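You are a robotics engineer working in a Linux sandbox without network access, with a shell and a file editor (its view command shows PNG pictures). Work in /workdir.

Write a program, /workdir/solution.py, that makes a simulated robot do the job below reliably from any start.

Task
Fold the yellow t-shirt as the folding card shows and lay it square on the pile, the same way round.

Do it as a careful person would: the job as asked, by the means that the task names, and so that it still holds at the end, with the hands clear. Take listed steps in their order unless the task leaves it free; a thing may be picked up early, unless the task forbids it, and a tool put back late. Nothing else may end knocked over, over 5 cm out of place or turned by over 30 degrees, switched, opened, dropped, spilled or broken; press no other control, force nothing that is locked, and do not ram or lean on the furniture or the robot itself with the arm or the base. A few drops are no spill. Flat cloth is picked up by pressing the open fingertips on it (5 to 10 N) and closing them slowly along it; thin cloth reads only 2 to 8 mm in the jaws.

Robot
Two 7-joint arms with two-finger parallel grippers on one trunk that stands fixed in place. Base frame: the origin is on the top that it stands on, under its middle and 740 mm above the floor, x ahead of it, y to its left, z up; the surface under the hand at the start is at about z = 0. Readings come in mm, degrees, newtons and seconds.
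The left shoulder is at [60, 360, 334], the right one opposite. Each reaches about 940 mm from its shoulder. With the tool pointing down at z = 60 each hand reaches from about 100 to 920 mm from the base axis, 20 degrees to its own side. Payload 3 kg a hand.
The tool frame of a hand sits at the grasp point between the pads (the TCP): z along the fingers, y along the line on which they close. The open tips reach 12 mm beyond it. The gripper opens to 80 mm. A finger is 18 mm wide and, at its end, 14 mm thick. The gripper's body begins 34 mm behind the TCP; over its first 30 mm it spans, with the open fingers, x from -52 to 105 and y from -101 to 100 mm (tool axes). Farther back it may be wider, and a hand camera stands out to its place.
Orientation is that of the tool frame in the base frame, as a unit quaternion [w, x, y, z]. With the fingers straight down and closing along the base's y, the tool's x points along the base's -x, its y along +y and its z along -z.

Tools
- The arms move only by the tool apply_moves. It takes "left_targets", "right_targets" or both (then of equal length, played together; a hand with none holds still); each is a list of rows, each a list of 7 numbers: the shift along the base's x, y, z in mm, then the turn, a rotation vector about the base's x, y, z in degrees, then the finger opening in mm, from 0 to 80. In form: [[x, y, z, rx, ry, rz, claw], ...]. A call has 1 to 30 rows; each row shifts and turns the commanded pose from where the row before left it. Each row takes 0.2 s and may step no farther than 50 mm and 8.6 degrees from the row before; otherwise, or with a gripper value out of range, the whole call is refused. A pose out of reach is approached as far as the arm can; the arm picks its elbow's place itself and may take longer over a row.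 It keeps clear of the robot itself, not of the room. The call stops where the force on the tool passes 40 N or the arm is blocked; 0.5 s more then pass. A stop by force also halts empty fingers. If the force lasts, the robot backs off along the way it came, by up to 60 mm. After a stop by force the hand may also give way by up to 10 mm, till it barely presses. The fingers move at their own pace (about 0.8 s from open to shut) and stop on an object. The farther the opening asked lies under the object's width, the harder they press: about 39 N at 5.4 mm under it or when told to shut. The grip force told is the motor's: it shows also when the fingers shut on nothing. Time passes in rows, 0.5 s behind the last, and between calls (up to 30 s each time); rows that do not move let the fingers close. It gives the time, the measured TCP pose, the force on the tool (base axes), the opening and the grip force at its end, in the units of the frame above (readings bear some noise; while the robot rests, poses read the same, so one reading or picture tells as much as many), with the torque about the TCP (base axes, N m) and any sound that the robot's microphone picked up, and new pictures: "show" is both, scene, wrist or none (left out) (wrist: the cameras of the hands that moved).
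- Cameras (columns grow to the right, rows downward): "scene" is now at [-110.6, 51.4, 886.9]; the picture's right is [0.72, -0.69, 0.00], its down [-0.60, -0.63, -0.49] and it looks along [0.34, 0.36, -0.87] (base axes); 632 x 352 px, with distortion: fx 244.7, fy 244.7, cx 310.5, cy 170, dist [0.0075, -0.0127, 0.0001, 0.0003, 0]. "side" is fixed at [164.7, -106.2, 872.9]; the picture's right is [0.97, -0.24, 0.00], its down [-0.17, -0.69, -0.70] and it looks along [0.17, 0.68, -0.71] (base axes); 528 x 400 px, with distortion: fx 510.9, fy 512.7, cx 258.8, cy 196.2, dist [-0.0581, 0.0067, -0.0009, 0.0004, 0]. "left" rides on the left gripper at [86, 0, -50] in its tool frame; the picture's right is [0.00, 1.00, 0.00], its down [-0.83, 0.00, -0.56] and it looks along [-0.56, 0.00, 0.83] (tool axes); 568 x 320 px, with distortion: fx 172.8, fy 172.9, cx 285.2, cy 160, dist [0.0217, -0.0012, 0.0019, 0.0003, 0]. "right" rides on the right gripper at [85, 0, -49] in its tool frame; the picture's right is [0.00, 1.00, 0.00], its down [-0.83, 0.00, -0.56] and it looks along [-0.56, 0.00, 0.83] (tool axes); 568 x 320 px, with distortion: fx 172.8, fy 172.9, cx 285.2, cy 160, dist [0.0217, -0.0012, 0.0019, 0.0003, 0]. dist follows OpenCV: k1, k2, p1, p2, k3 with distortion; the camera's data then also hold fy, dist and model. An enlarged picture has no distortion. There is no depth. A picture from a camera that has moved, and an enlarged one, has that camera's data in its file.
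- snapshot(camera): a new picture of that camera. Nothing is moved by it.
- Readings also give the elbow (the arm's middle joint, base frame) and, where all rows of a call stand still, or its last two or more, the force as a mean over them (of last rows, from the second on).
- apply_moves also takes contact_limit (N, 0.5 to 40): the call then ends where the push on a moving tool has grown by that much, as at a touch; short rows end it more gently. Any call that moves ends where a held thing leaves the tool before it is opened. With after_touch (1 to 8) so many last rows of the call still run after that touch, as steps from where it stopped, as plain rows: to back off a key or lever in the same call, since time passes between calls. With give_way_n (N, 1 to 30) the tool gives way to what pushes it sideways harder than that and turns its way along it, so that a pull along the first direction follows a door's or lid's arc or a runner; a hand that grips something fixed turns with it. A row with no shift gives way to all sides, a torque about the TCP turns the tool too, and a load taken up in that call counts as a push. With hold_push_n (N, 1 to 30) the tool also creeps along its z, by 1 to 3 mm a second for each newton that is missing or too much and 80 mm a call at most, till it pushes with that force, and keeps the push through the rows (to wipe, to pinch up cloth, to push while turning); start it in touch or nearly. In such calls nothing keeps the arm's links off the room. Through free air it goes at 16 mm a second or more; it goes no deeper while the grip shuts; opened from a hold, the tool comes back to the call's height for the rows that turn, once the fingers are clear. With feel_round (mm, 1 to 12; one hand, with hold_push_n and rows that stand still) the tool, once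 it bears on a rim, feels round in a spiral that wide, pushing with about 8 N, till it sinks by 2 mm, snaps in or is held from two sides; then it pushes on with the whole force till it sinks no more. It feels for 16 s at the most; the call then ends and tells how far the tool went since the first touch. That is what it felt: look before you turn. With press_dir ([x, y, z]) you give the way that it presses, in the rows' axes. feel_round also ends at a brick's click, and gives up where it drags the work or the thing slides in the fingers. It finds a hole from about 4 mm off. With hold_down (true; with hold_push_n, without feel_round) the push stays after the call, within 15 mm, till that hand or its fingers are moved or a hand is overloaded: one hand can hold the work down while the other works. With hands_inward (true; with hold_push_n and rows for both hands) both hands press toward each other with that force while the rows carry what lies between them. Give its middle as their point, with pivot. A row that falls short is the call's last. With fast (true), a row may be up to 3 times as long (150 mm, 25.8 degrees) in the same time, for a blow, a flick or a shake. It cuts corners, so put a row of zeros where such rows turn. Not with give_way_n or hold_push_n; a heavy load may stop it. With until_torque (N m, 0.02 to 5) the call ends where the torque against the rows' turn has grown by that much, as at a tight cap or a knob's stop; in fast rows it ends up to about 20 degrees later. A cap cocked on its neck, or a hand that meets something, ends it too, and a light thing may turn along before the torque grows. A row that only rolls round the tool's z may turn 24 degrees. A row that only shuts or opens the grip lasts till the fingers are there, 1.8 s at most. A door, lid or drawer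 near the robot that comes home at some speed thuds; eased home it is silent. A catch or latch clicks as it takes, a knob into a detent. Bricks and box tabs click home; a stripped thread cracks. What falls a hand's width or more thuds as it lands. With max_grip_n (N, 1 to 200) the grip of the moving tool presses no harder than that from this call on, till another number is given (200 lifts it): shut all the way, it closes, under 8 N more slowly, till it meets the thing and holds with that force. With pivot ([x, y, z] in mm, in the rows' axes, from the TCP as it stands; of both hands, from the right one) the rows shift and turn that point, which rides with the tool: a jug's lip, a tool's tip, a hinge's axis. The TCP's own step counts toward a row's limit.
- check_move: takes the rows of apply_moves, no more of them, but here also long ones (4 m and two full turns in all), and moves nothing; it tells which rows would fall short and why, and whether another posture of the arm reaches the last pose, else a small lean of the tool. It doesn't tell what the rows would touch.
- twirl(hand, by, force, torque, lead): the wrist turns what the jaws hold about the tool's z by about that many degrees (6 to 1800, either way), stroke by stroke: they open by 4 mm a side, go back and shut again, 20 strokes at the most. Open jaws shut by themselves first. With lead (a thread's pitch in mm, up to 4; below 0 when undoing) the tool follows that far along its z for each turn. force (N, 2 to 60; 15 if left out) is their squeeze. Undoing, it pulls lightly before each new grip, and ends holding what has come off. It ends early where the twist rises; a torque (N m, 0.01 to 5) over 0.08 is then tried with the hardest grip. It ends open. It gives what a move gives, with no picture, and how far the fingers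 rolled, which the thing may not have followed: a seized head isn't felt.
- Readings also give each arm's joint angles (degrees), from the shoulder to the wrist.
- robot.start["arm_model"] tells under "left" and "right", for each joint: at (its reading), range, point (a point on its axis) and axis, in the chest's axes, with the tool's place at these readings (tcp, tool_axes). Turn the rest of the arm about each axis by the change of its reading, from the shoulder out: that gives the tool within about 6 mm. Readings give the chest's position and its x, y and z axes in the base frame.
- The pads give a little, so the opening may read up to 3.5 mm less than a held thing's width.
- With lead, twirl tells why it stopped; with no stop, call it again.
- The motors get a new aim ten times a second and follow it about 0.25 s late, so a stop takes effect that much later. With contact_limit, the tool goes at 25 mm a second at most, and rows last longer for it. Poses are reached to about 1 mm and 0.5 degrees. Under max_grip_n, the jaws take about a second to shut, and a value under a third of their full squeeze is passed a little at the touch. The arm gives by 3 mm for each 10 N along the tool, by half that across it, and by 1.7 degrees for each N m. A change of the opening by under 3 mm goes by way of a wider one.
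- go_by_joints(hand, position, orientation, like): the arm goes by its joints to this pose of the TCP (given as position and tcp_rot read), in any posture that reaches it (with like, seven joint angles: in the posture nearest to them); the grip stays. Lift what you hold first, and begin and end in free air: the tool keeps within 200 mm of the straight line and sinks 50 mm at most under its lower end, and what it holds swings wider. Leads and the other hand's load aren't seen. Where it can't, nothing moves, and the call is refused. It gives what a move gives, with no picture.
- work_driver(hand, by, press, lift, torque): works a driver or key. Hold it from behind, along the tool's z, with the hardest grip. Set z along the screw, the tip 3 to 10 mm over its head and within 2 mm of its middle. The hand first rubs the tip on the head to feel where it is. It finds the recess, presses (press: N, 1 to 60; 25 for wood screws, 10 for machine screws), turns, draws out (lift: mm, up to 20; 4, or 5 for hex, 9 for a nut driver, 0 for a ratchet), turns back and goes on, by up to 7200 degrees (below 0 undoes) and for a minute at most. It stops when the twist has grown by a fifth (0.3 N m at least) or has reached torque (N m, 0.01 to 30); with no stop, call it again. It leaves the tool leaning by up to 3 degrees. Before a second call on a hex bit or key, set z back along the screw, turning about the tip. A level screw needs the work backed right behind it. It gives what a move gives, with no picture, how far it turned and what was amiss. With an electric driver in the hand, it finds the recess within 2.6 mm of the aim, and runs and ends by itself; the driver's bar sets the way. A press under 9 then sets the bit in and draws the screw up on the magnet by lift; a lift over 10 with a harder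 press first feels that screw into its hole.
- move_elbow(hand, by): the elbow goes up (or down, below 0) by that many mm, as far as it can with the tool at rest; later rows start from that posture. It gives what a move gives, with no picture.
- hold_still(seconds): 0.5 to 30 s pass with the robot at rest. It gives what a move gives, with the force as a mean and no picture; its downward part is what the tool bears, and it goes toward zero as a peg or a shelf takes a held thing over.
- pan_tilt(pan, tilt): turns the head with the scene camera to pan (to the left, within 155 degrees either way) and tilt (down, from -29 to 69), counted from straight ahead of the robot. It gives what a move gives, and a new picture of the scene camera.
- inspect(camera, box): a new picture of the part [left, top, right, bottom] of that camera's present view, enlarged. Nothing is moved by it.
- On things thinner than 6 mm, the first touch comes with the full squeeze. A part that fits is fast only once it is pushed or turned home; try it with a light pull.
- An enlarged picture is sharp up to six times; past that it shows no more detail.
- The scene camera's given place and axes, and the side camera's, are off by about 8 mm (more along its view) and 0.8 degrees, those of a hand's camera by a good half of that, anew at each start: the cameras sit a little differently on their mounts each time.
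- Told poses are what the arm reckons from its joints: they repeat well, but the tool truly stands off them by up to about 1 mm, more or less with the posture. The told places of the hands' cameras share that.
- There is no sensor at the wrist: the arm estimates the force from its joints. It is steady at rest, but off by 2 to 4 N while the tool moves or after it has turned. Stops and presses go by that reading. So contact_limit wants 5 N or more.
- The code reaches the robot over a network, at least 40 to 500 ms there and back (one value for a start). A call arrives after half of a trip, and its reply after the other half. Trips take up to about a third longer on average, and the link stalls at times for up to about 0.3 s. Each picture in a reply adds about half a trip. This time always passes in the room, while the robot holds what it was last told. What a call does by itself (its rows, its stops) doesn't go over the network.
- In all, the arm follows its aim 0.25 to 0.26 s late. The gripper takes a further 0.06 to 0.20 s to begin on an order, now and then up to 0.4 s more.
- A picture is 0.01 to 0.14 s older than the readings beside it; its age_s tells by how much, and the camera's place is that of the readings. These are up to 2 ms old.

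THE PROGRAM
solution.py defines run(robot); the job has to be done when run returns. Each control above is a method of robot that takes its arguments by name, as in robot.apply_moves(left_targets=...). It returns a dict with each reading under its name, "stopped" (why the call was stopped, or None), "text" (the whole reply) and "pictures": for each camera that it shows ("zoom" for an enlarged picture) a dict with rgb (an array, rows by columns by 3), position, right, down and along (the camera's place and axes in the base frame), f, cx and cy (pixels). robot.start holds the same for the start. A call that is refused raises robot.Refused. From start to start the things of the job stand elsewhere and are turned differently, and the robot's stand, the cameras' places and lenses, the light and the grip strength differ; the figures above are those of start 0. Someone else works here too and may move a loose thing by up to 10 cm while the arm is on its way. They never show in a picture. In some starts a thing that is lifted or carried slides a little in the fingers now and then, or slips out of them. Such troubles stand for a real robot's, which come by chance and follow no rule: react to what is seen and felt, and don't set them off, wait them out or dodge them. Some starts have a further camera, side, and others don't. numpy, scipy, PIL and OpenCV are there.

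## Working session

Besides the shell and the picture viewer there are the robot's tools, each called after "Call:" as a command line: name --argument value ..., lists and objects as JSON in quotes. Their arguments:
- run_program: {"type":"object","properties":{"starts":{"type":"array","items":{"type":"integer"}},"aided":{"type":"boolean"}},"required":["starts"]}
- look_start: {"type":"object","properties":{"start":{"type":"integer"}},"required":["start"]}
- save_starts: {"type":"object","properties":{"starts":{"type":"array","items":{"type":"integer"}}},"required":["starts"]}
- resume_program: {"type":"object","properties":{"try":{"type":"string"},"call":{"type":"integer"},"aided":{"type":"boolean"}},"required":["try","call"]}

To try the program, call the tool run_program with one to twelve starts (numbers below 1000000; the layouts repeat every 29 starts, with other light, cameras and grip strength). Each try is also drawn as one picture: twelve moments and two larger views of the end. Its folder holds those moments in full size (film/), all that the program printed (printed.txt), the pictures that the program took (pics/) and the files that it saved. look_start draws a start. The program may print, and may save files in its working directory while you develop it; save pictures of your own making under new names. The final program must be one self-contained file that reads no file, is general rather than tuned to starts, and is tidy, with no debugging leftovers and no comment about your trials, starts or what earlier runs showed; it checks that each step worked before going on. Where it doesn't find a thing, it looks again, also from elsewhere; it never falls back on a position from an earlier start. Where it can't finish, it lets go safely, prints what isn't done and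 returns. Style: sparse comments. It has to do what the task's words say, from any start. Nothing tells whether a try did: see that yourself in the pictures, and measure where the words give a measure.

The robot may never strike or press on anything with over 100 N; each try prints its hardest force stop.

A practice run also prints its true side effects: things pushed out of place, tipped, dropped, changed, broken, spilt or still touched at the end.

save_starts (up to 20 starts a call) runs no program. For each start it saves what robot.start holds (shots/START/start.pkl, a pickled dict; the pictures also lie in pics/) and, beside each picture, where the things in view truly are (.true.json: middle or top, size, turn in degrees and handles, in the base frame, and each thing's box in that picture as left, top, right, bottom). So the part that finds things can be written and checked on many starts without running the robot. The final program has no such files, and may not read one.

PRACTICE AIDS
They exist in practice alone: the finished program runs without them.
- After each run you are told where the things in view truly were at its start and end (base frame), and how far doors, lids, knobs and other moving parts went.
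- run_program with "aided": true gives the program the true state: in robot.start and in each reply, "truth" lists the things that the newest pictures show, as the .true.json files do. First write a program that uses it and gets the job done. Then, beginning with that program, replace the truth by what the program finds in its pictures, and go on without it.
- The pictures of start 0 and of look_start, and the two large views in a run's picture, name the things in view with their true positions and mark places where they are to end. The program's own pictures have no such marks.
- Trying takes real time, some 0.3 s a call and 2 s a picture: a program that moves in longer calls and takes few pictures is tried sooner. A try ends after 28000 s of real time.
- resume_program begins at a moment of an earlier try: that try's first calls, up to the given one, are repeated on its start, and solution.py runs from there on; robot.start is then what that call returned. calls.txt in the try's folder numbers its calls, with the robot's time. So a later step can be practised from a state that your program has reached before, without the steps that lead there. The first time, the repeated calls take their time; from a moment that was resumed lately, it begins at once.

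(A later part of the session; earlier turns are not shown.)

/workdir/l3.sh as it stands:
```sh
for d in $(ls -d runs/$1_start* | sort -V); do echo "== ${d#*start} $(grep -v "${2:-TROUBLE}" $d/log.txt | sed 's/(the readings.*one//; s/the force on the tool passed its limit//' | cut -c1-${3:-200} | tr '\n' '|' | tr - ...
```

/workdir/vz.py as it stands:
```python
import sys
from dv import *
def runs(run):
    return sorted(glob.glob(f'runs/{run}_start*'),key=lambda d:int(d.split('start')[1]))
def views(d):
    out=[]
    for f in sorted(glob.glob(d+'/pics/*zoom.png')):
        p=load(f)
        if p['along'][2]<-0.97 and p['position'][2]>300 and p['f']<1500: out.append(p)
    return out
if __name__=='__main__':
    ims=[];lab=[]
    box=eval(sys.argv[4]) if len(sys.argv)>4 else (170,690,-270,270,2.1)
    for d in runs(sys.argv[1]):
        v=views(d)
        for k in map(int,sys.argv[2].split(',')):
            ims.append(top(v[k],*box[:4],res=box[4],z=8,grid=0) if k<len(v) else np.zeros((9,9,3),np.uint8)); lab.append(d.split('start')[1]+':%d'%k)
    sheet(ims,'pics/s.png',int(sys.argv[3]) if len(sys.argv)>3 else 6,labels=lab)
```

Call:
run_program --starts '[3,17,2,8,12,13,4,25,14,19,9,21]' --aided true

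```text
start 3: the program ran to its end; ended at 152 s after 73 calls; force stops 0; side effects: none; picture: runs/036_start3/film.png
truly, at the start (base frame, mm): yellow t-shirt middle [436.0, -100.0, 2.0], its own corners (two of the hem, then the upper outer ends) [[193.0, 50.0, 2.0], [217.0, -282.0, 2.0], [568.0, -343.0, 3.0], [533.0, 160.0, 3.0]], the middle of its top edge [639.0, -85.0, 2.0], 100% lying open; folding card middle [657.0, 332.0, 107.0], turned -94.0 degrees; small wire guard middle [350.0, -510.0, 77.0], turned -90.0 degrees; spinner nut middle [350.0, -510.0, 61.0], turned -90.0 degrees; black thumb nut middle [264.0, -424.0, 70.0], turned -90.0 degrees; cracked propeller middle [350.0, -510.0, 40.0], turned -70.0 degrees; exhaust fan middle [350.0, -510.0, 37.0], turned -90.0 degrees; black thumb nut middle [436.0, -596.0, 70.0], turned -90.0 degrees; leaflet middle [689.0, -600.0, 133.0], turned -90.0 degrees; folded red t-shirt middle [273.0, 223.0, 31.0], turned -96.0 degrees
truly, at the end (base frame, mm): yellow t-shirt middle [253.0, 231.0, 54.0], its own corners (two of the hem, then the upper outer ends) [[335.0, 251.0, 56.0], [332.0, 165.0, 52.0], [295.0, 242.0, 47.0], [262.0, 321.0, 26.0]], the middle of its top edge [359.0, 230.0, 43.0], 28% lying open; small wire guard middle [350.0, -510.0, 77.0], turned -90.0 degrees; spinner nut middle [350.0, -510.0, 61.0], turned -90.0 degrees; black thumb nut middle [264.0, -424.0, 70.0], turned -90.0 degrees; black thumb nut middle [436.0, -596.0, 70.0], turned -90.0 degrees; folded red t-shirt middle [275.0, 206.0, 31.0], turned -98.0 degrees; cracked propeller middle [350.0, -510.0, 40.0], turned -70.0 degrees; exhaust fan middle [350.0, -510.0, 37.0], turned -90.0 degrees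; folded blue t-shirt middle [283.0, 208.0, 10.0], turned -99.0 degrees

start 17: the program ran to its end; ended at 158 s after 73 calls; force stops 0; side effects: none; picture: runs/036_start17/film.png
truly, at the start (base frame, mm): yellow t-shirt middle [436.0, -99.0, 2.0], its own corners (two of the hem, then the upper outer ends) [[193.0, 50.0, 2.0], [217.0, -282.0, 2.0], [568.0, -343.0, 3.0], [533.0, 160.0, 3.0]], the middle of its top edge [639.0, -85.0, 2.0], 100% lying open; small wire guard middle [350.0, -510.0, 77.0], turned -90.0 degrees; black thumb nut middle [436.0, -596.0, 70.0], turned -90.0 degrees; spinner nut middle [350.0, -510.0, 61.0], turned -90.0 degrees; cracked propeller middle [350.0, -510.0, 40.0], turned -70.0 degrees; exhaust fan middle [350.0, -510.0, 37.0], turned -90.0 degrees; leaflet middle [689.0, -600.0, 133.0], turned -90.0 degrees; black thumb nut middle [264.0, -424.0, 70.0], turned -90.0 degrees; folding card middle [627.0, 349.0, 107.0], turned -85.0 degrees; scrap tray middle [472.0, -750.0, 13.0], turned -90.0 degrees
truly, at the end (base frame, mm): yellow t-shirt middle [250.0, 189.0, 53.0], its own corners (two of the hem, then the upper outer ends) [[326.0, 225.0, 57.0], [322.0, 143.0, 52.0], [260.0, 70.0, 31.0], [234.0, 280.0, 47.0]], the middle of its top edge [370.0, 189.0, 43.0], 31% lying open; small wire guard middle [350.0, -510.0, 77.0], turned -90.0 degrees; spinner nut middle [350.0, -510.0, 61.0], turned -90.0 degrees; black thumb nut middle [264.0, -424.0, 70.0], turned -90.0 degrees; black thumb nut middle [436.0, -596.0, 70.0], turned -90.0 degrees; folded red t-shirt middle [270.0, 174.0, 31.0], turned -90.0 degrees; cracked propeller middle [350.0, -510.0, 40.0], turned -70.0 degrees; exhaust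 fan middle [350.0, -510.0, 37.0], turned -90.0 degrees; folded blue t-shirt middle [280.0, 176.0, 10.0], turned -92.0 degrees

start 2: the program ran to its end; ended at 146 s after 65 calls; force stops 1, the hardest at 40 N; side effects: child tee is still touched; picture: runs/036_start2/film.png
truly, at the start (base frame, mm): yellow t-shirt middle [436.0, 1.0, 2.0], its own corners (two of the hem, then the upper outer ends) [[193.0, 150.0, 2.0], [217.0, -182.0, 2.0], [568.0, -243.0, 3.0], [533.0, 260.0, 3.0]], the middle of its top edge [639.0, 15.0, 2.0], 100% lying open; folding card middle [676.0, 372.0, 107.0], turned -86.0 degrees; folded red t-shirt middle [343.0, 393.0, 31.0], turned -120.0 degrees; folded blue t-shirt middle [352.0, 395.0, 10.0], turned -123.0 degrees; leaflet middle [689.0, -500.0, 133.0], turned -90.0 degrees; small wire guard middle [350.0, -410.0, 77.0], turned -90.0 degrees; black thumb nut middle [436.0, -496.0, 70.0], turned -90.0 degrees; spinner nut middle [350.0, -410.0, 61.0], turned -90.0 degrees; cracked propeller middle [350.0, -410.0, 40.0], turned -70.0 degrees; exhaust fan middle [350.0, -410.0, 37.0], turned -90.0 degrees; black thumb nut middle [264.0, -324.0, 70.0], turned -90.0 degrees
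truly, at the end (base frame, mm): yellow t-shirt middle [470.0, 32.0, 12.0], its own corners (two of the hem, then the upper outer ends) [[558.0, 31.0, 9.0], [520.0, -24.0, 6.0], [447.0, -19.0, 8.0], [512.0, 84.0, 8.0]], the middle of its top edge [573.0, -22.0, 2.0], 28% lying open; folded blue t-shirt middle [352.0, 395.0, 10.0], turned -123.0 degrees; folded red t-shirt middle [343.0, 393.0, 31.0], turned -120.0 degrees; small wire guard middle [350.0, -410.0, 77.0], turned -90.0 degrees; folding card middle [676.0, 372.0, 107.0], turned -86.0 degrees; black thumb nut middle [436.0, -496.0, 70.0], turned -90.0 degrees; spinner nut middle [350.0, -410.0, 61.0], turned -90.0 degrees; cracked propeller middle [350.0, -410.0, 40.0], turned -70.0 degrees; exhaust fan middle [350.0, -410.0, 37.0], turned -90.0 degrees; black thumb nut middle [264.0, -324.0, 70.0], turned -90.0 degrees; leaflet middle [689.0, -500.0, 133.0], turned -90.0 degrees
Not done: stopped in row 3 (left hand): the force on the tool passed its limit at 40 N (the readings are from after the stop); the commanded pose is now the measured one

start 8: the program ran to its end; ended at 32 s after 14 calls; force stops 1, the hardest at 40 N; side effects: child tee is still touched; picture: runs/036_start8/film.png
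truly, at the start (base frame, mm): yellow t-shirt middle [436.0, 0.0, 2.0], its own corners (two of the hem, then the upper outer ends) [[193.0, 150.0, 2.0], [217.0, -182.0, 2.0], [568.0, -243.0, 3.0], [533.0, 260.0, 3.0]], the middle of its top edge [639.0, 15.0, 2.0], 100% lying open; small wire guard middle [350.0, -410.0, 77.0], turned -90.0 degrees; spinner nut middle [350.0, -410.0, 61.0], turned -90.0 degrees; black thumb nut middle [264.0, -324.0, 70.0], turned -90.0 degrees; cracked propeller middle [350.0, -410.0, 40.0], turned -70.0 degrees; exhaust fan middle [350.0, -410.0, 37.0], turned -90.0 degrees; black thumb nut middle [436.0, -496.0, 70.0], turned -90.0 degrees; folded red t-shirt middle [422.0, 392.0, 31.0], turned -78.0 degrees; folded blue t-shirt middle [432.0, 404.0, 10.0], turned -81.0 degrees; folding card middle [684.0, 407.0, 107.0], turned -92.0 degrees; leaflet middle [689.0, -500.0, 133.0], turned -90.0 degrees
truly, at the end (base frame, mm): yellow t-shirt middle [436.0, 0.0, 2.0], its own corners (two of the hem, then the upper outer ends) [[193.0, 150.0, 2.0], [218.0, -181.0, 2.0], [568.0, -243.0, 2.0], [533.0, 260.0, 3.0]], the middle of its top edge [638.0, 14.0, 2.0], 100% lying open; exhaust fan middle [350.0, -410.0, 37.0], turned -90.0 degrees; cracked propeller middle [350.0, -410.0, 40.0], turned -70.0 degrees; small wire guard middle [350.0, -410.0, 77.0], turned -90.0 degrees; leaflet middle [689.0, -500.0, 133.0], turned -90.0 degrees
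Not done: stopped in row 4 (right hand): the force on the tool passed its limit at 40 N (the readings are from after the stop); the commanded pose is now the measured one

start 12: the program ran to its end; ended at 27 s after 15 calls; force stops 1, the hardest at 40 N; side effects: child tee is still touched; picture: runs/036_start12/film.png
truly, at the start (base frame, mm): yellow t-shirt middle [436.0, 0.0, 2.0], its own corners (two of the hem, then the upper outer ends) [[193.0, 150.0, 2.0], [217.0, -182.0, 2.0], [568.0, -243.0, 3.0], [533.0, 260.0, 3.0]], the middle of its top edge [639.0, 15.0, 2.0], 100% lying open; folding card middle [642.0, 457.0, 107.0], turned -88.0 degrees; leaflet middle [689.0, -500.0, 133.0], turned -90.0 degrees; small wire guard middle [350.0, -410.0, 77.0], turned -90.0 degrees; folded red t-shirt middle [342.0, 416.0, 31.0], turned -102.0 degrees; black thumb nut middle [436.0, -496.0, 70.0], turned -90.0 degrees; spinner nut middle [350.0, -410.0, 61.0], turned -90.0 degrees; folded blue t-shirt middle [351.0, 415.0, 10.0], turned -105.0 degrees; cracked propeller middle [350.0, -410.0, 40.0], turned -70.0 degrees; exhaust fan middle [350.0, -410.0, 37.0], turned -90.0 degrees; black thumb nut middle [264.0, -324.0, 70.0], turned -90.0 degrees
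truly, at the end (base frame, mm): yellow t-shirt middle [436.0, -3.0, 3.0], its own corners (two of the hem, then the upper outer ends) [[194.0, 144.0, 2.0], [220.0, -153.0, 4.0], [572.0, -228.0, 8.0], [533.0, 256.0, 2.0]], the middle of its top edge [638.0, 10.0, 2.0], 100% lying open; exhaust fan middle [350.0, -410.0, 37.0], turned -90.0 degrees; cracked propeller middle [350.0, -410.0, 40.0], turned -70.0 degrees; spinner nut middle [350.0, -410.0, 61.0], turned -90.0 degrees; small wire guard middle [350.0, -410.0, 77.0], turned -90.0 degrees; leaflet middle [689.0, -500.0, 133.0], turned -90.0 degrees; black thumb nut middle [436.0, -496.0, 70.0], turned -90.0 degrees
Not done: stopped in row 4 (right hand): the force on the tool passed its limit at 40 N (the readings are from after the stop); the commanded pose is now the measured one

start 13: the program ran to its end; ended at 29 s after 14 calls; force stops 1, the hardest at 40 N; side effects: child tee is still touched; picture: runs/036_start13/film.png
truly, at the start (base frame, mm): yellow t-shirt middle [436.0, 0.0, 2.0], its own corners (two of the hem, then the upper outer ends) [[193.0, 150.0, 2.0], [217.0, -182.0, 2.0], [568.0, -243.0, 3.0], [533.0, 260.0, 3.0]], the middle of its top edge [639.0, 15.0, 2.0], 100% lying open; folding card middle [668.0, 418.0, 107.0], turned -96.0 degrees; leaflet middle [689.0, -500.0, 133.0], turned -90.0 degrees; small wire guard middle [350.0, -410.0, 77.0], turned -90.0 degrees; black thumb nut middle [436.0, -496.0, 70.0], turned -90.0 degrees; cracked propeller middle [350.0, -410.0, 40.0], turned -70.0 degrees; exhaust fan middle [350.0, -410.0, 37.0], turned -90.0 degrees; folded red t-shirt middle [351.0, 371.0, 31.0], turned -88.0 degrees; black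 thumb nut middle [264.0, -324.0, 70.0], turned -90.0 degrees; folded blue t-shirt middle [361.0, 376.0, 10.0], turned -91.0 degrees
truly, at the end (base frame, mm): yellow t-shirt middle [436.0, 0.0, 2.0], its own corners (two of the hem, then the upper outer ends) [[194.0, 150.0, 2.0], [217.0, -182.0, 3.0], [568.0, -244.0, 2.0], [533.0, 260.0, 3.0]], the middle of its top edge [638.0, 14.0, 2.0], 100% lying open; exhaust fan middle [350.0, -410.0, 37.0], turned -90.0 degrees; cracked propeller middle [350.0, -410.0, 40.0], turned -70.0 degrees; small wire guard middle [350.0, -410.0, 77.0], turned -90.0 degrees; leaflet middle [689.0, -500.0, 133.0], turned -90.0 degrees; black thumb nut middle [436.0, -496.0, 70.0], turned -90.0 degrees
Not done: stopped in row 3 (right hand): the force on the tool passed its limit at 40 N (the readings are from after the stop); the commanded pose is now the measured one

start 4: the program ran to its end; ended at 174 s after 73 calls; force stops 0; side effects: none; picture: runs/036_start4/film.png
truly, at the start (base frame, mm): yellow t-shirt middle [436.0, 100.0, 2.0], its own corners (two of the hem, then the upper outer ends) [[193.0, 250.0, 2.0], [217.0, -82.0, 2.0], [568.0, -143.0, 3.0], [533.0, 360.0, 3.0]], the middle of its top edge [639.0, 115.0, 2.0], 100% lying open; folding card middle [662.0, 548.0, 107.0], turned -88.0 degrees; leaflet middle [689.0, -400.0, 133.0], turned -90.0 degrees; folded red t-shirt middle [292.0, 453.0, 31.0], turned -64.0 degrees; folded blue t-shirt middle [299.0, 459.0, 10.0], turned -67.0 degrees; small wire guard middle [350.0, -310.0, 77.0], turned -90.0 degrees; black thumb nut middle [436.0, -396.0, 70.0], turned -90.0 degrees; cracked propeller middle [350.0, -310.0, 40.0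], turned -70.0 degrees; exhaust fan middle [350.0, -310.0, 37.0], turned -90.0 degrees
truly, at the end (base frame, mm): yellow t-shirt middle [275.0, 444.0, 54.0], its own corners (two of the hem, then the upper outer ends) [[326.0, 500.0, 51.0], [352.0, 447.0, 49.0], [303.0, 383.0, 51.0], [254.0, 533.0, 58.0]], the middle of its top edge [382.0, 482.0, 54.0], 28% lying open; black thumb nut middle [436.0, -396.0, 70.0], turned -90.0 degrees; small wire guard middle [350.0, -310.0, 77.0], turned -90.0 degrees; folded red t-shirt middle [305.0, 441.0, 31.0], turned -68.0 degrees; cracked propeller middle [350.0, -310.0, 40.0], turned -70.0 degrees; exhaust fan middle [350.0, -310.0, 37.0], turned -90.0 degrees; folded blue t-shirt middle [308.0, 450.0, 10.0], turned -69.0 degrees; black thumb nut middle [264.0, -224.0, 70.0], turned -90.0 degrees; scrap tray middle [472.0, -550.0, 13.0], turned -90.0 degrees; new propeller middle [270.0, -535.0, 13.0], turned -93.0 degrees; leaflet middle [689.0, -400.0, 133.0], turned -90.0 degrees

start 25: the program ran to its end; ended at 65 s after 29 calls; force stops 1, the hardest at 40 N; side effects: child tee is still touched; picture: runs/036_start25/film.png
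truly, at the start (base frame, mm): yellow t-shirt middle [436.0, 100.0, 2.0], its own corners (two of the hem, then the upper outer ends) [[193.0, 250.0, 2.0], [217.0, -82.0, 2.0], [568.0, -143.0, 3.0], [533.0, 360.0, 3.0]], the middle of its top edge [639.0, 115.0, 2.0], 100% lying open; folding card middle [586.0, 550.0, 107.0], turned -91.0 degrees; folded red t-shirt middle [298.0, 484.0, 31.0], turned -116.0 degrees; folded blue t-shirt middle [307.0, 488.0, 10.0], turned -119.0 degrees; small wire guard middle [350.0, -310.0, 77.0], turned -90.0 degrees; spinner nut middle [350.0, -310.0, 61.0], turned -90.0 degrees; black thumb nut middle [264.0, -224.0, 70.0], turned -90.0 degrees; cracked propeller middle [350.0, -310.0, 40.0], turned -70.0 degrees; leaflet middle [689.0, -400.0, 133.0], turned -90.0 degrees; black thumb nut middle [436.0, -396.0, 70.0], turned -90.0 degrees; exhaust fan middle [350.0, -310.0, 37.0], turned -90.0 degrees
truly, at the end (base frame, mm): yellow t-shirt middle [462.0, 68.0, 5.0], its own corners (two of the hem, then the upper outer ends) [[238.0, -47.0, 2.0], [233.0, 124.0, 17.0], [589.0, 88.0, 5.0], [545.0, -120.0, 1.0]], the middle of its top edge [662.0, 98.0, 2.0], 74% lying open; black thumb nut middle [264.0, -224.0, 70.0], turned -90.0 degrees; exhaust fan middle [350.0, -310.0, 37.0], turned -90.0 degrees; cracked propeller middle [350.0, -310.0, 40.0], turned -70.0 degrees; spinner nut middle [350.0, -310.0, 61.0], turned -90.0 degrees; small wire guard middle [350.0, -310.0, 77.0], turned -90.0 degrees; black thumb nut middle [436.0, -396.0, 70.0], turned -90.0 degrees; leaflet middle [689.0, -400.0, 133.0], turned -90.0 degrees; scrap tray middle [472.0, -550.0, 13.0], turned -90.0 degrees
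Not done: stopped in row 2 (right hand): the force on the tool passed its limit at 40 N (the readings are from after the stop); the commanded pose is now the measured one

start 14: the program ran to its end; ended at 30 s after 15 calls; force stops 1, the hardest at 40 N; side effects: child tee is still touched; picture: runs/036_start14/film.png
truly, at the start (base frame, mm): yellow t-shirt middle [436.0, 200.0, 2.0], its own corners (two of the hem, then the upper outer ends) [[193.0, 350.0, 2.0], [217.0, 18.0, 2.0], [568.0, -43.0, 3.0], [533.0, 460.0, 3.0]], the middle of its top edge [639.0, 215.0, 2.0], 100% lying open; folded red t-shirt middle [241.0, 547.0, 31.0], turned -85.0 degrees; small wire guard middle [350.0, -210.0, 77.0], turned -90.0 degrees; folding card middle [689.0, 535.0, 107.0], turned -90.0 degrees; spinner nut middle [350.0, -210.0, 61.0], turned -90.0 degrees; folded blue t-shirt middle [253.0, 555.0, 10.0], turned -87.0 degrees; cracked propeller middle [350.0, -210.0, 40.0], turned -70.0 degrees; exhaust fan middle [350.0, -210.0, 37.0], turned -90.0 degrees; black thumb nut middle [436.0, -296.0, 70.0], turned -90.0 degrees
truly, at the end (base frame, mm): yellow t-shirt middle [438.0, 193.0, 3.0], its own corners (two of the hem, then the upper outer ends) [[195.0, 340.0, 2.0], [217.0, 37.0, 1.0], [577.0, -39.0, 1.0], [529.0, 453.0, 2.0]], the middle of its top edge [639.0, 209.0, 2.0], 100% lying open; exhaust fan middle [350.0, -210.0, 37.0], turned -90.0 degrees; small wire guard middle [350.0, -210.0, 77.0], turned -90.0 degrees; leaflet middle [689.0, -300.0, 133.0], turned -90.0 degrees
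Not done: stopped in row 2 (right hand): the force on the tool passed its limit at 40 N (the readings are from after the stop); the commanded pose is now the measured one

start 19: the program ran to its end; ended at 170 s after 73 calls; force stops 0; side effects: none; picture: runs/036_start19/film.png
truly, at the start (base frame, mm): yellow t-shirt middle [436.0, 201.0, 2.0], its own corners (two of the hem, then the upper outer ends) [[193.0, 350.0, 2.0], [217.0, 18.0, 2.0], [568.0, -43.0, 3.0], [533.0, 460.0, 3.0]], the middle of its top edge [638.0, 215.0, 2.0], 100% lying open; folded red t-shirt middle [214.0, 555.0, 31.0], turned -90.0 degrees; folded blue t-shirt middle [224.0, 557.0, 10.0], turned -93.0 degrees; folding card middle [652.0, 621.0, 107.0], turned -87.0 degrees; leaflet middle [689.0, -300.0, 133.0], turned -90.0 degrees; small wire guard middle [350.0, -210.0, 77.0], turned -90.0 degrees; black thumb nut middle [436.0, -296.0, 70.0], turned -90.0 degrees; cracked propeller middle [350.0, -210.0, 40.0], turned -70.0 degrees; exhaust fan middle [350.0, -210.0, 37.0], turned -90.0 degrees; black thumb nut middle [264.0, -124.0, 70.0], turned -90.0 degrees
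truly, at the end (base frame, mm): yellow t-shirt middle [213.0, 549.0, 54.0], its own corners (two of the hem, then the upper outer ends) [[281.0, 586.0, 51.0], [296.0, 527.0, 49.0], [244.0, 456.0, 52.0], [209.0, 639.0, 58.0]], the middle of its top edge [325.0, 567.0, 43.0], 28% lying open; black thumb nut middle [436.0, -296.0, 70.0], turned -90.0 degrees; folded red t-shirt middle [214.0, 555.0, 31.0], turned -90.0 degrees; small wire guard middle [350.0, -210.0, 77.0], turned -90.0 degrees; folded blue t-shirt middle [224.0, 557.0, 10.0], turned -93.0 degrees; scrap tray middle [472.0, -450.0, 13.0], turned -90.0 degrees; spinner nut middle [350.0, -210.0, 61.0], turned -90.0 degrees; new propeller middle [270.0, -435.0, 13.0], turned -93.0 degrees; cracked propeller middle [350.0, -210.0, 40.0], turned -70.0 degrees; exhaust fan middle [350.0, -210.0, 37.0], turned -90.0 degrees; leaflet middle [689.0, -300.0, 133.0], turned -90.0 degrees

start 9: the program ran to its end; ended at 181 s after 75 calls; force stops 0; side effects: none; picture: runs/036_start9/film.png
truly, at the start (base frame, mm): yellow t-shirt middle [436.0, 300.0, 2.0], its own corners (two of the hem, then the upper outer ends) [[193.0, 450.0, 2.0], [217.0, 118.0, 2.0], [568.0, 57.0, 3.0], [533.0, 560.0, 3.0]], the middle of its top edge [639.0, 315.0, 2.0], 100% lying open; folded red t-shirt middle [209.0, 610.0, 31.0], turned -78.0 degrees; folded blue t-shirt middle [220.0, 623.0, 10.0], turned -81.0 degrees; folding card middle [665.0, 731.0, 107.0], turned -99.0 degrees; small wire guard middle [350.0, -110.0, 77.0], turned -90.0 degrees; leaflet middle [689.0, -200.0, 133.0], turned -90.0 degrees; black thumb nut middle [436.0, -196.0, 70.0], turned -90.0 degrees; cracked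 propeller middle [350.0, -110.0, 40.0], turned -70.0 degrees; exhaust fan middle [350.0, -110.0, 37.0], turned -90.0 degrees
truly, at the end (base frame, mm): yellow t-shirt middle [208.0, 611.0, 54.0], its own corners (two of the hem, then the upper outer ends) [[250.0, 681.0, 52.0], [276.0, 623.0, 54.0], [252.0, 528.0, 53.0], [202.0, 693.0, 63.0]], the middle of its top edge [321.0, 659.0, 40.0], 28% lying open; folded red t-shirt middle [209.0, 610.0, 31.0], turned -78.0 degrees; folded blue t-shirt middle [220.0, 623.0, 10.0], turned -81.0 degrees; black thumb nut middle [436.0, -196.0, 70.0], turned -90.0 degrees; scrap tray middle [472.0, -350.0, 13.0], turned -90.0 degrees; new propeller middle [270.0, -335.0, 13.0], turned -93.0 degrees

start 21: the program ran to its end; ended at 167 s after 73 calls; force stops 0; side effects: none; picture: runs/036_start21/film.png
truly, at the start (base frame, mm): yellow t-shirt middle [436.0, 300.0, 2.0], its own corners (two of the hem, then the upper outer ends) [[193.0, 450.0, 2.0], [217.0, 118.0, 2.0], [568.0, 57.0, 3.0], [533.0, 560.0, 3.0]], the middle of its top edge [639.0, 315.0, 2.0], 100% lying open; small wire guard middle [350.0, -110.0, 77.0], turned -90.0 degrees; spinner nut middle [350.0, -110.0, 61.0], turned -90.0 degrees; black thumb nut middle [264.0, -24.0, 70.0], turned -90.0 degrees; folded red t-shirt middle [260.0, 601.0, 31.0], turned -119.0 degrees; black thumb nut middle [436.0, -196.0, 70.0], turned -90.0 degrees; cracked propeller middle [350.0, -110.0, 40.0], turned -70.0 degrees; exhaust fan middle [350.0, -110.0, 37.0], turned -90.0 degrees; folded blue t-shirt middle [268.0, 604.0, 10.0], turned -122.0 degrees; folding card middle [649.0, 738.0, 107.0], turned -94.0 degrees; leaflet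 middle [689.0, -200.0, 133.0], turned -90.0 degrees
truly, at the end (base frame, mm): yellow t-shirt middle [257.0, 610.0, 53.0], its own corners (two of the hem, then the upper outer ends) [[342.0, 636.0, 51.0], [311.0, 563.0, 48.0], [297.0, 640.0, 58.0], [289.0, 577.0, 47.0]], the middle of its top edge [367.0, 553.0, 44.0], 31% lying open; folded red t-shirt middle [260.0, 601.0, 31.0], turned -119.0 degrees; folded blue t-shirt middle [268.0, 604.0, 10.0], turned -122.0 degrees; black thumb nut middle [436.0, -196.0, 70.0], turned -90.0 degrees; scrap tray middle [472.0, -350.0, 13.0], turned -90.0 degrees; new propeller middle [270.0, -335.0, 13.0], turned -93.0 degrees
```

```bash
cd /workdir; sh l3.sh 036 'TROUBLE\|mount\|spread\|^pile\|top 8.0\|half' 150; python vs.py 036 all bundle,placed 8 220
```

```text
== 2  shut [13.8 13.6] [3.1 4.7]|top 28|shut [13.6 15.1] [3.7 4]|top 35|strip [449 16.7] 0.3 [434 185] [[184 186 186 183 180]]|shut [15.2 15] [4.7 4.7]|top 42|top 42|bundle [389 27] 178 [223 186] [[223 187]]|top 42|top 33|ready [2.2 -3] -1.5 [219 186] [[219 187]] alpha 140|!! [stopped in row 3 (left hand): at 40 N ] [[460 118 19.2] [18.7 27 13 144 19.6 3.8 22]] [[400 -430 400] [-11.1 -38 -0.4 144 -0.3 74 -11.3]]|
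== 3  shut [13.9 13.9] [3.5 3.5]|top 26|shut [14.1 15] [3.2 3.2]|top 40|strip [452 -130] 3.4 [434 181] [[180 182 181 178 176]]|shut [15.2 15.7] [6.2 5.1]|top 46|top 46|bundle [382 -127] 190 [221 181] [[221 188]]|top 46|top 37|ready [0.4 -1.5] -0.9 [220 181] [[220 190]] alpha 95|shut [19.9] [12.4]|lower [0.7 0.5 14.7]|top 79|placed [-5.4 -5.1] -2.8 [221 186] [[-114 104] [-99 94]]|corners [[-112 -97] [98 -89] [93 73] [-115 92]] elbow 376|
== 4  shut [13.8 13.5] [4.1 3.2]|top 39|shut [13.9 14.6] [2.9 4]|top 50|strip [447 94] 0.6 [433 185] [[183 187 186 183 182]]|shut [14.1 14.9] [3.8 6.1]|top 47|top 47|bundle [387 100] 185 [224 187] [[224 189]]|top 47|top 36|ready [0.4 -1.8] 0.3 [225 189] [[225 189]] alpha 103|shut [18.3] [7.6]|lower [-1 -0.5 8.3]|top 77|placed [-5.5 -5.9] -6.8 [224 185] [[-122 107] [-102 93]]|corners [[-100 96] [-127 -78] [92 -93] [104 65]] elbow 450|
== 8 !! [stopped in row 4 (right hand): at 40 N ] [[587 -174 13.8] [45 64 0.1 65 0.3 54 99]] [[247 -162 14.6] [28 18.4 22 173 22 -13.3 24]]|
== 9  shut [13.7 13.9] [4.2 3.6]|top 36|shut [13.4 14.2] [3.9 3.6]|top 39|strip [465 263] 0.4 [436 184] [[183 185 185 183 182]]|shut [14.2 15.7] [4.1 5.2]|top 48|top 48|bundle [406 264] 178 [230 185] [[230 187]]|top 48|top 40|ready [1.5 0.4] 0.1 [229 184] [[229 188]] alpha 120|shut [18.5] [6.6]|lower [-0.1 1.4 5.7]|top 82|placed [11.9 1.3] 7.1 [229 181] [[-102 131] [-97 98]]|corners [[-99 78] [-86 -102] [134 -58] [87 100]] elbow 530|
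== 12 !! [stopped in row 4 (right hand): at 40 N ] [[575 -167 14.8] [45 61 0.6 71 -0.1 52 99]] [[244 -144 13.8] [29 19.5 26 171 31 -12.8 19.9]]|
== 13 !! [stopped in row 3 (right hand): at 40 N ] [[587 -173 14.2] [45 64 0 65 0.5 54 98]] [[248 -161 14.5] [30 18.1 19.3 173 17.5 -12.6 27]]|
== 14 !! [stopped in row 2 (right hand): at 40 N ] [[585 28 14.5] [32 42 0.5 106 -0.9 34 86]] [[231 41 14.1] [64 25 3.1 148 4.1 4.5 58]]|
== 17  shut [13.9 13.9] [4.5 3.3]|top 36|shut [14.1 14.8] [4.5 5.4]|top 45|strip [451 -127] 5.9 [436 180] [[176 181 183 181 178]]|shut [14.9 15.4] [6.3 5.7]|top 43|top 43|bundle [383 -135] 182 [234 183] [[234 199]]|top 43|top 38|ready [0.4 1.7] 1.5 [231 183] [[231 199]] alpha 89|shut [18.3] [8.4]|lower [-1.3 -2 8]|top 84|placed [-5.4 -4] -6.6 [227 194] [[-119 107] [-114 99]]|corners [[-121 -90] [87 -105] [119 50] [-100 101]] elbow 380|
== 19  shut [14.3 13.8] [3.6 2.9]|top 37|shut [14.1 15.3] [4 4.2]|top 42|strip [451 186] -1.3 [434 182] [[174 184 185 182 183]]|shut [14.7 15.2] [4.5 6.4]|top 40|top 40|bundle [385 196] 179 [226 182] [[226 187]]|top 40|top 35|ready [-2.6 -0.4] 0.5 [224 183] [[224 186]] alpha 131|shut [19] [7.5]|lower [0.4 -0.2 5.4]|top 79|placed [10.1 -7.4] 3.8 [221 187] [[-104 124] [-108 93]]|corners [[-101 80] [-82 -110] [129 -69] [91 95]] elbow 559|
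== 21  shut [14.1 13.8] [3.5 3]|top 31|shut [13.8 15.5] [3.8 4.1]|top 42|strip [461 264] 1.1 [437 185] [[184 186 185 183 183]]|shut [14.6 15.7] [4.1 5.1]|top 42|top 42|bundle [392 264] 179 [226 194] [[226 195]]|top 42|top 40|ready [-1.3 -1.1] -0.9 [224 194] [[224 194]] alpha 140|shut [19] [7.8]|lower [1.6 2.9 2.3]|top 82|placed [8.3 5.2] 3.5 [227 192] [[-107 122] [-94 105]]|corners [[-87 -94] [123 -78] [94 111] [-99 83]] elbow 555|
== 25  shut [14 14.2] [4.2 3.3]|top 35|!! [stopped in row 2 (right hand): at 40 N ] [[545 -117 15.5] [44 50 1.5 92 -5.5 40 49]] [[254 -39 14.3] [55 21 5.1 158 8 -2.2 51]]|
```

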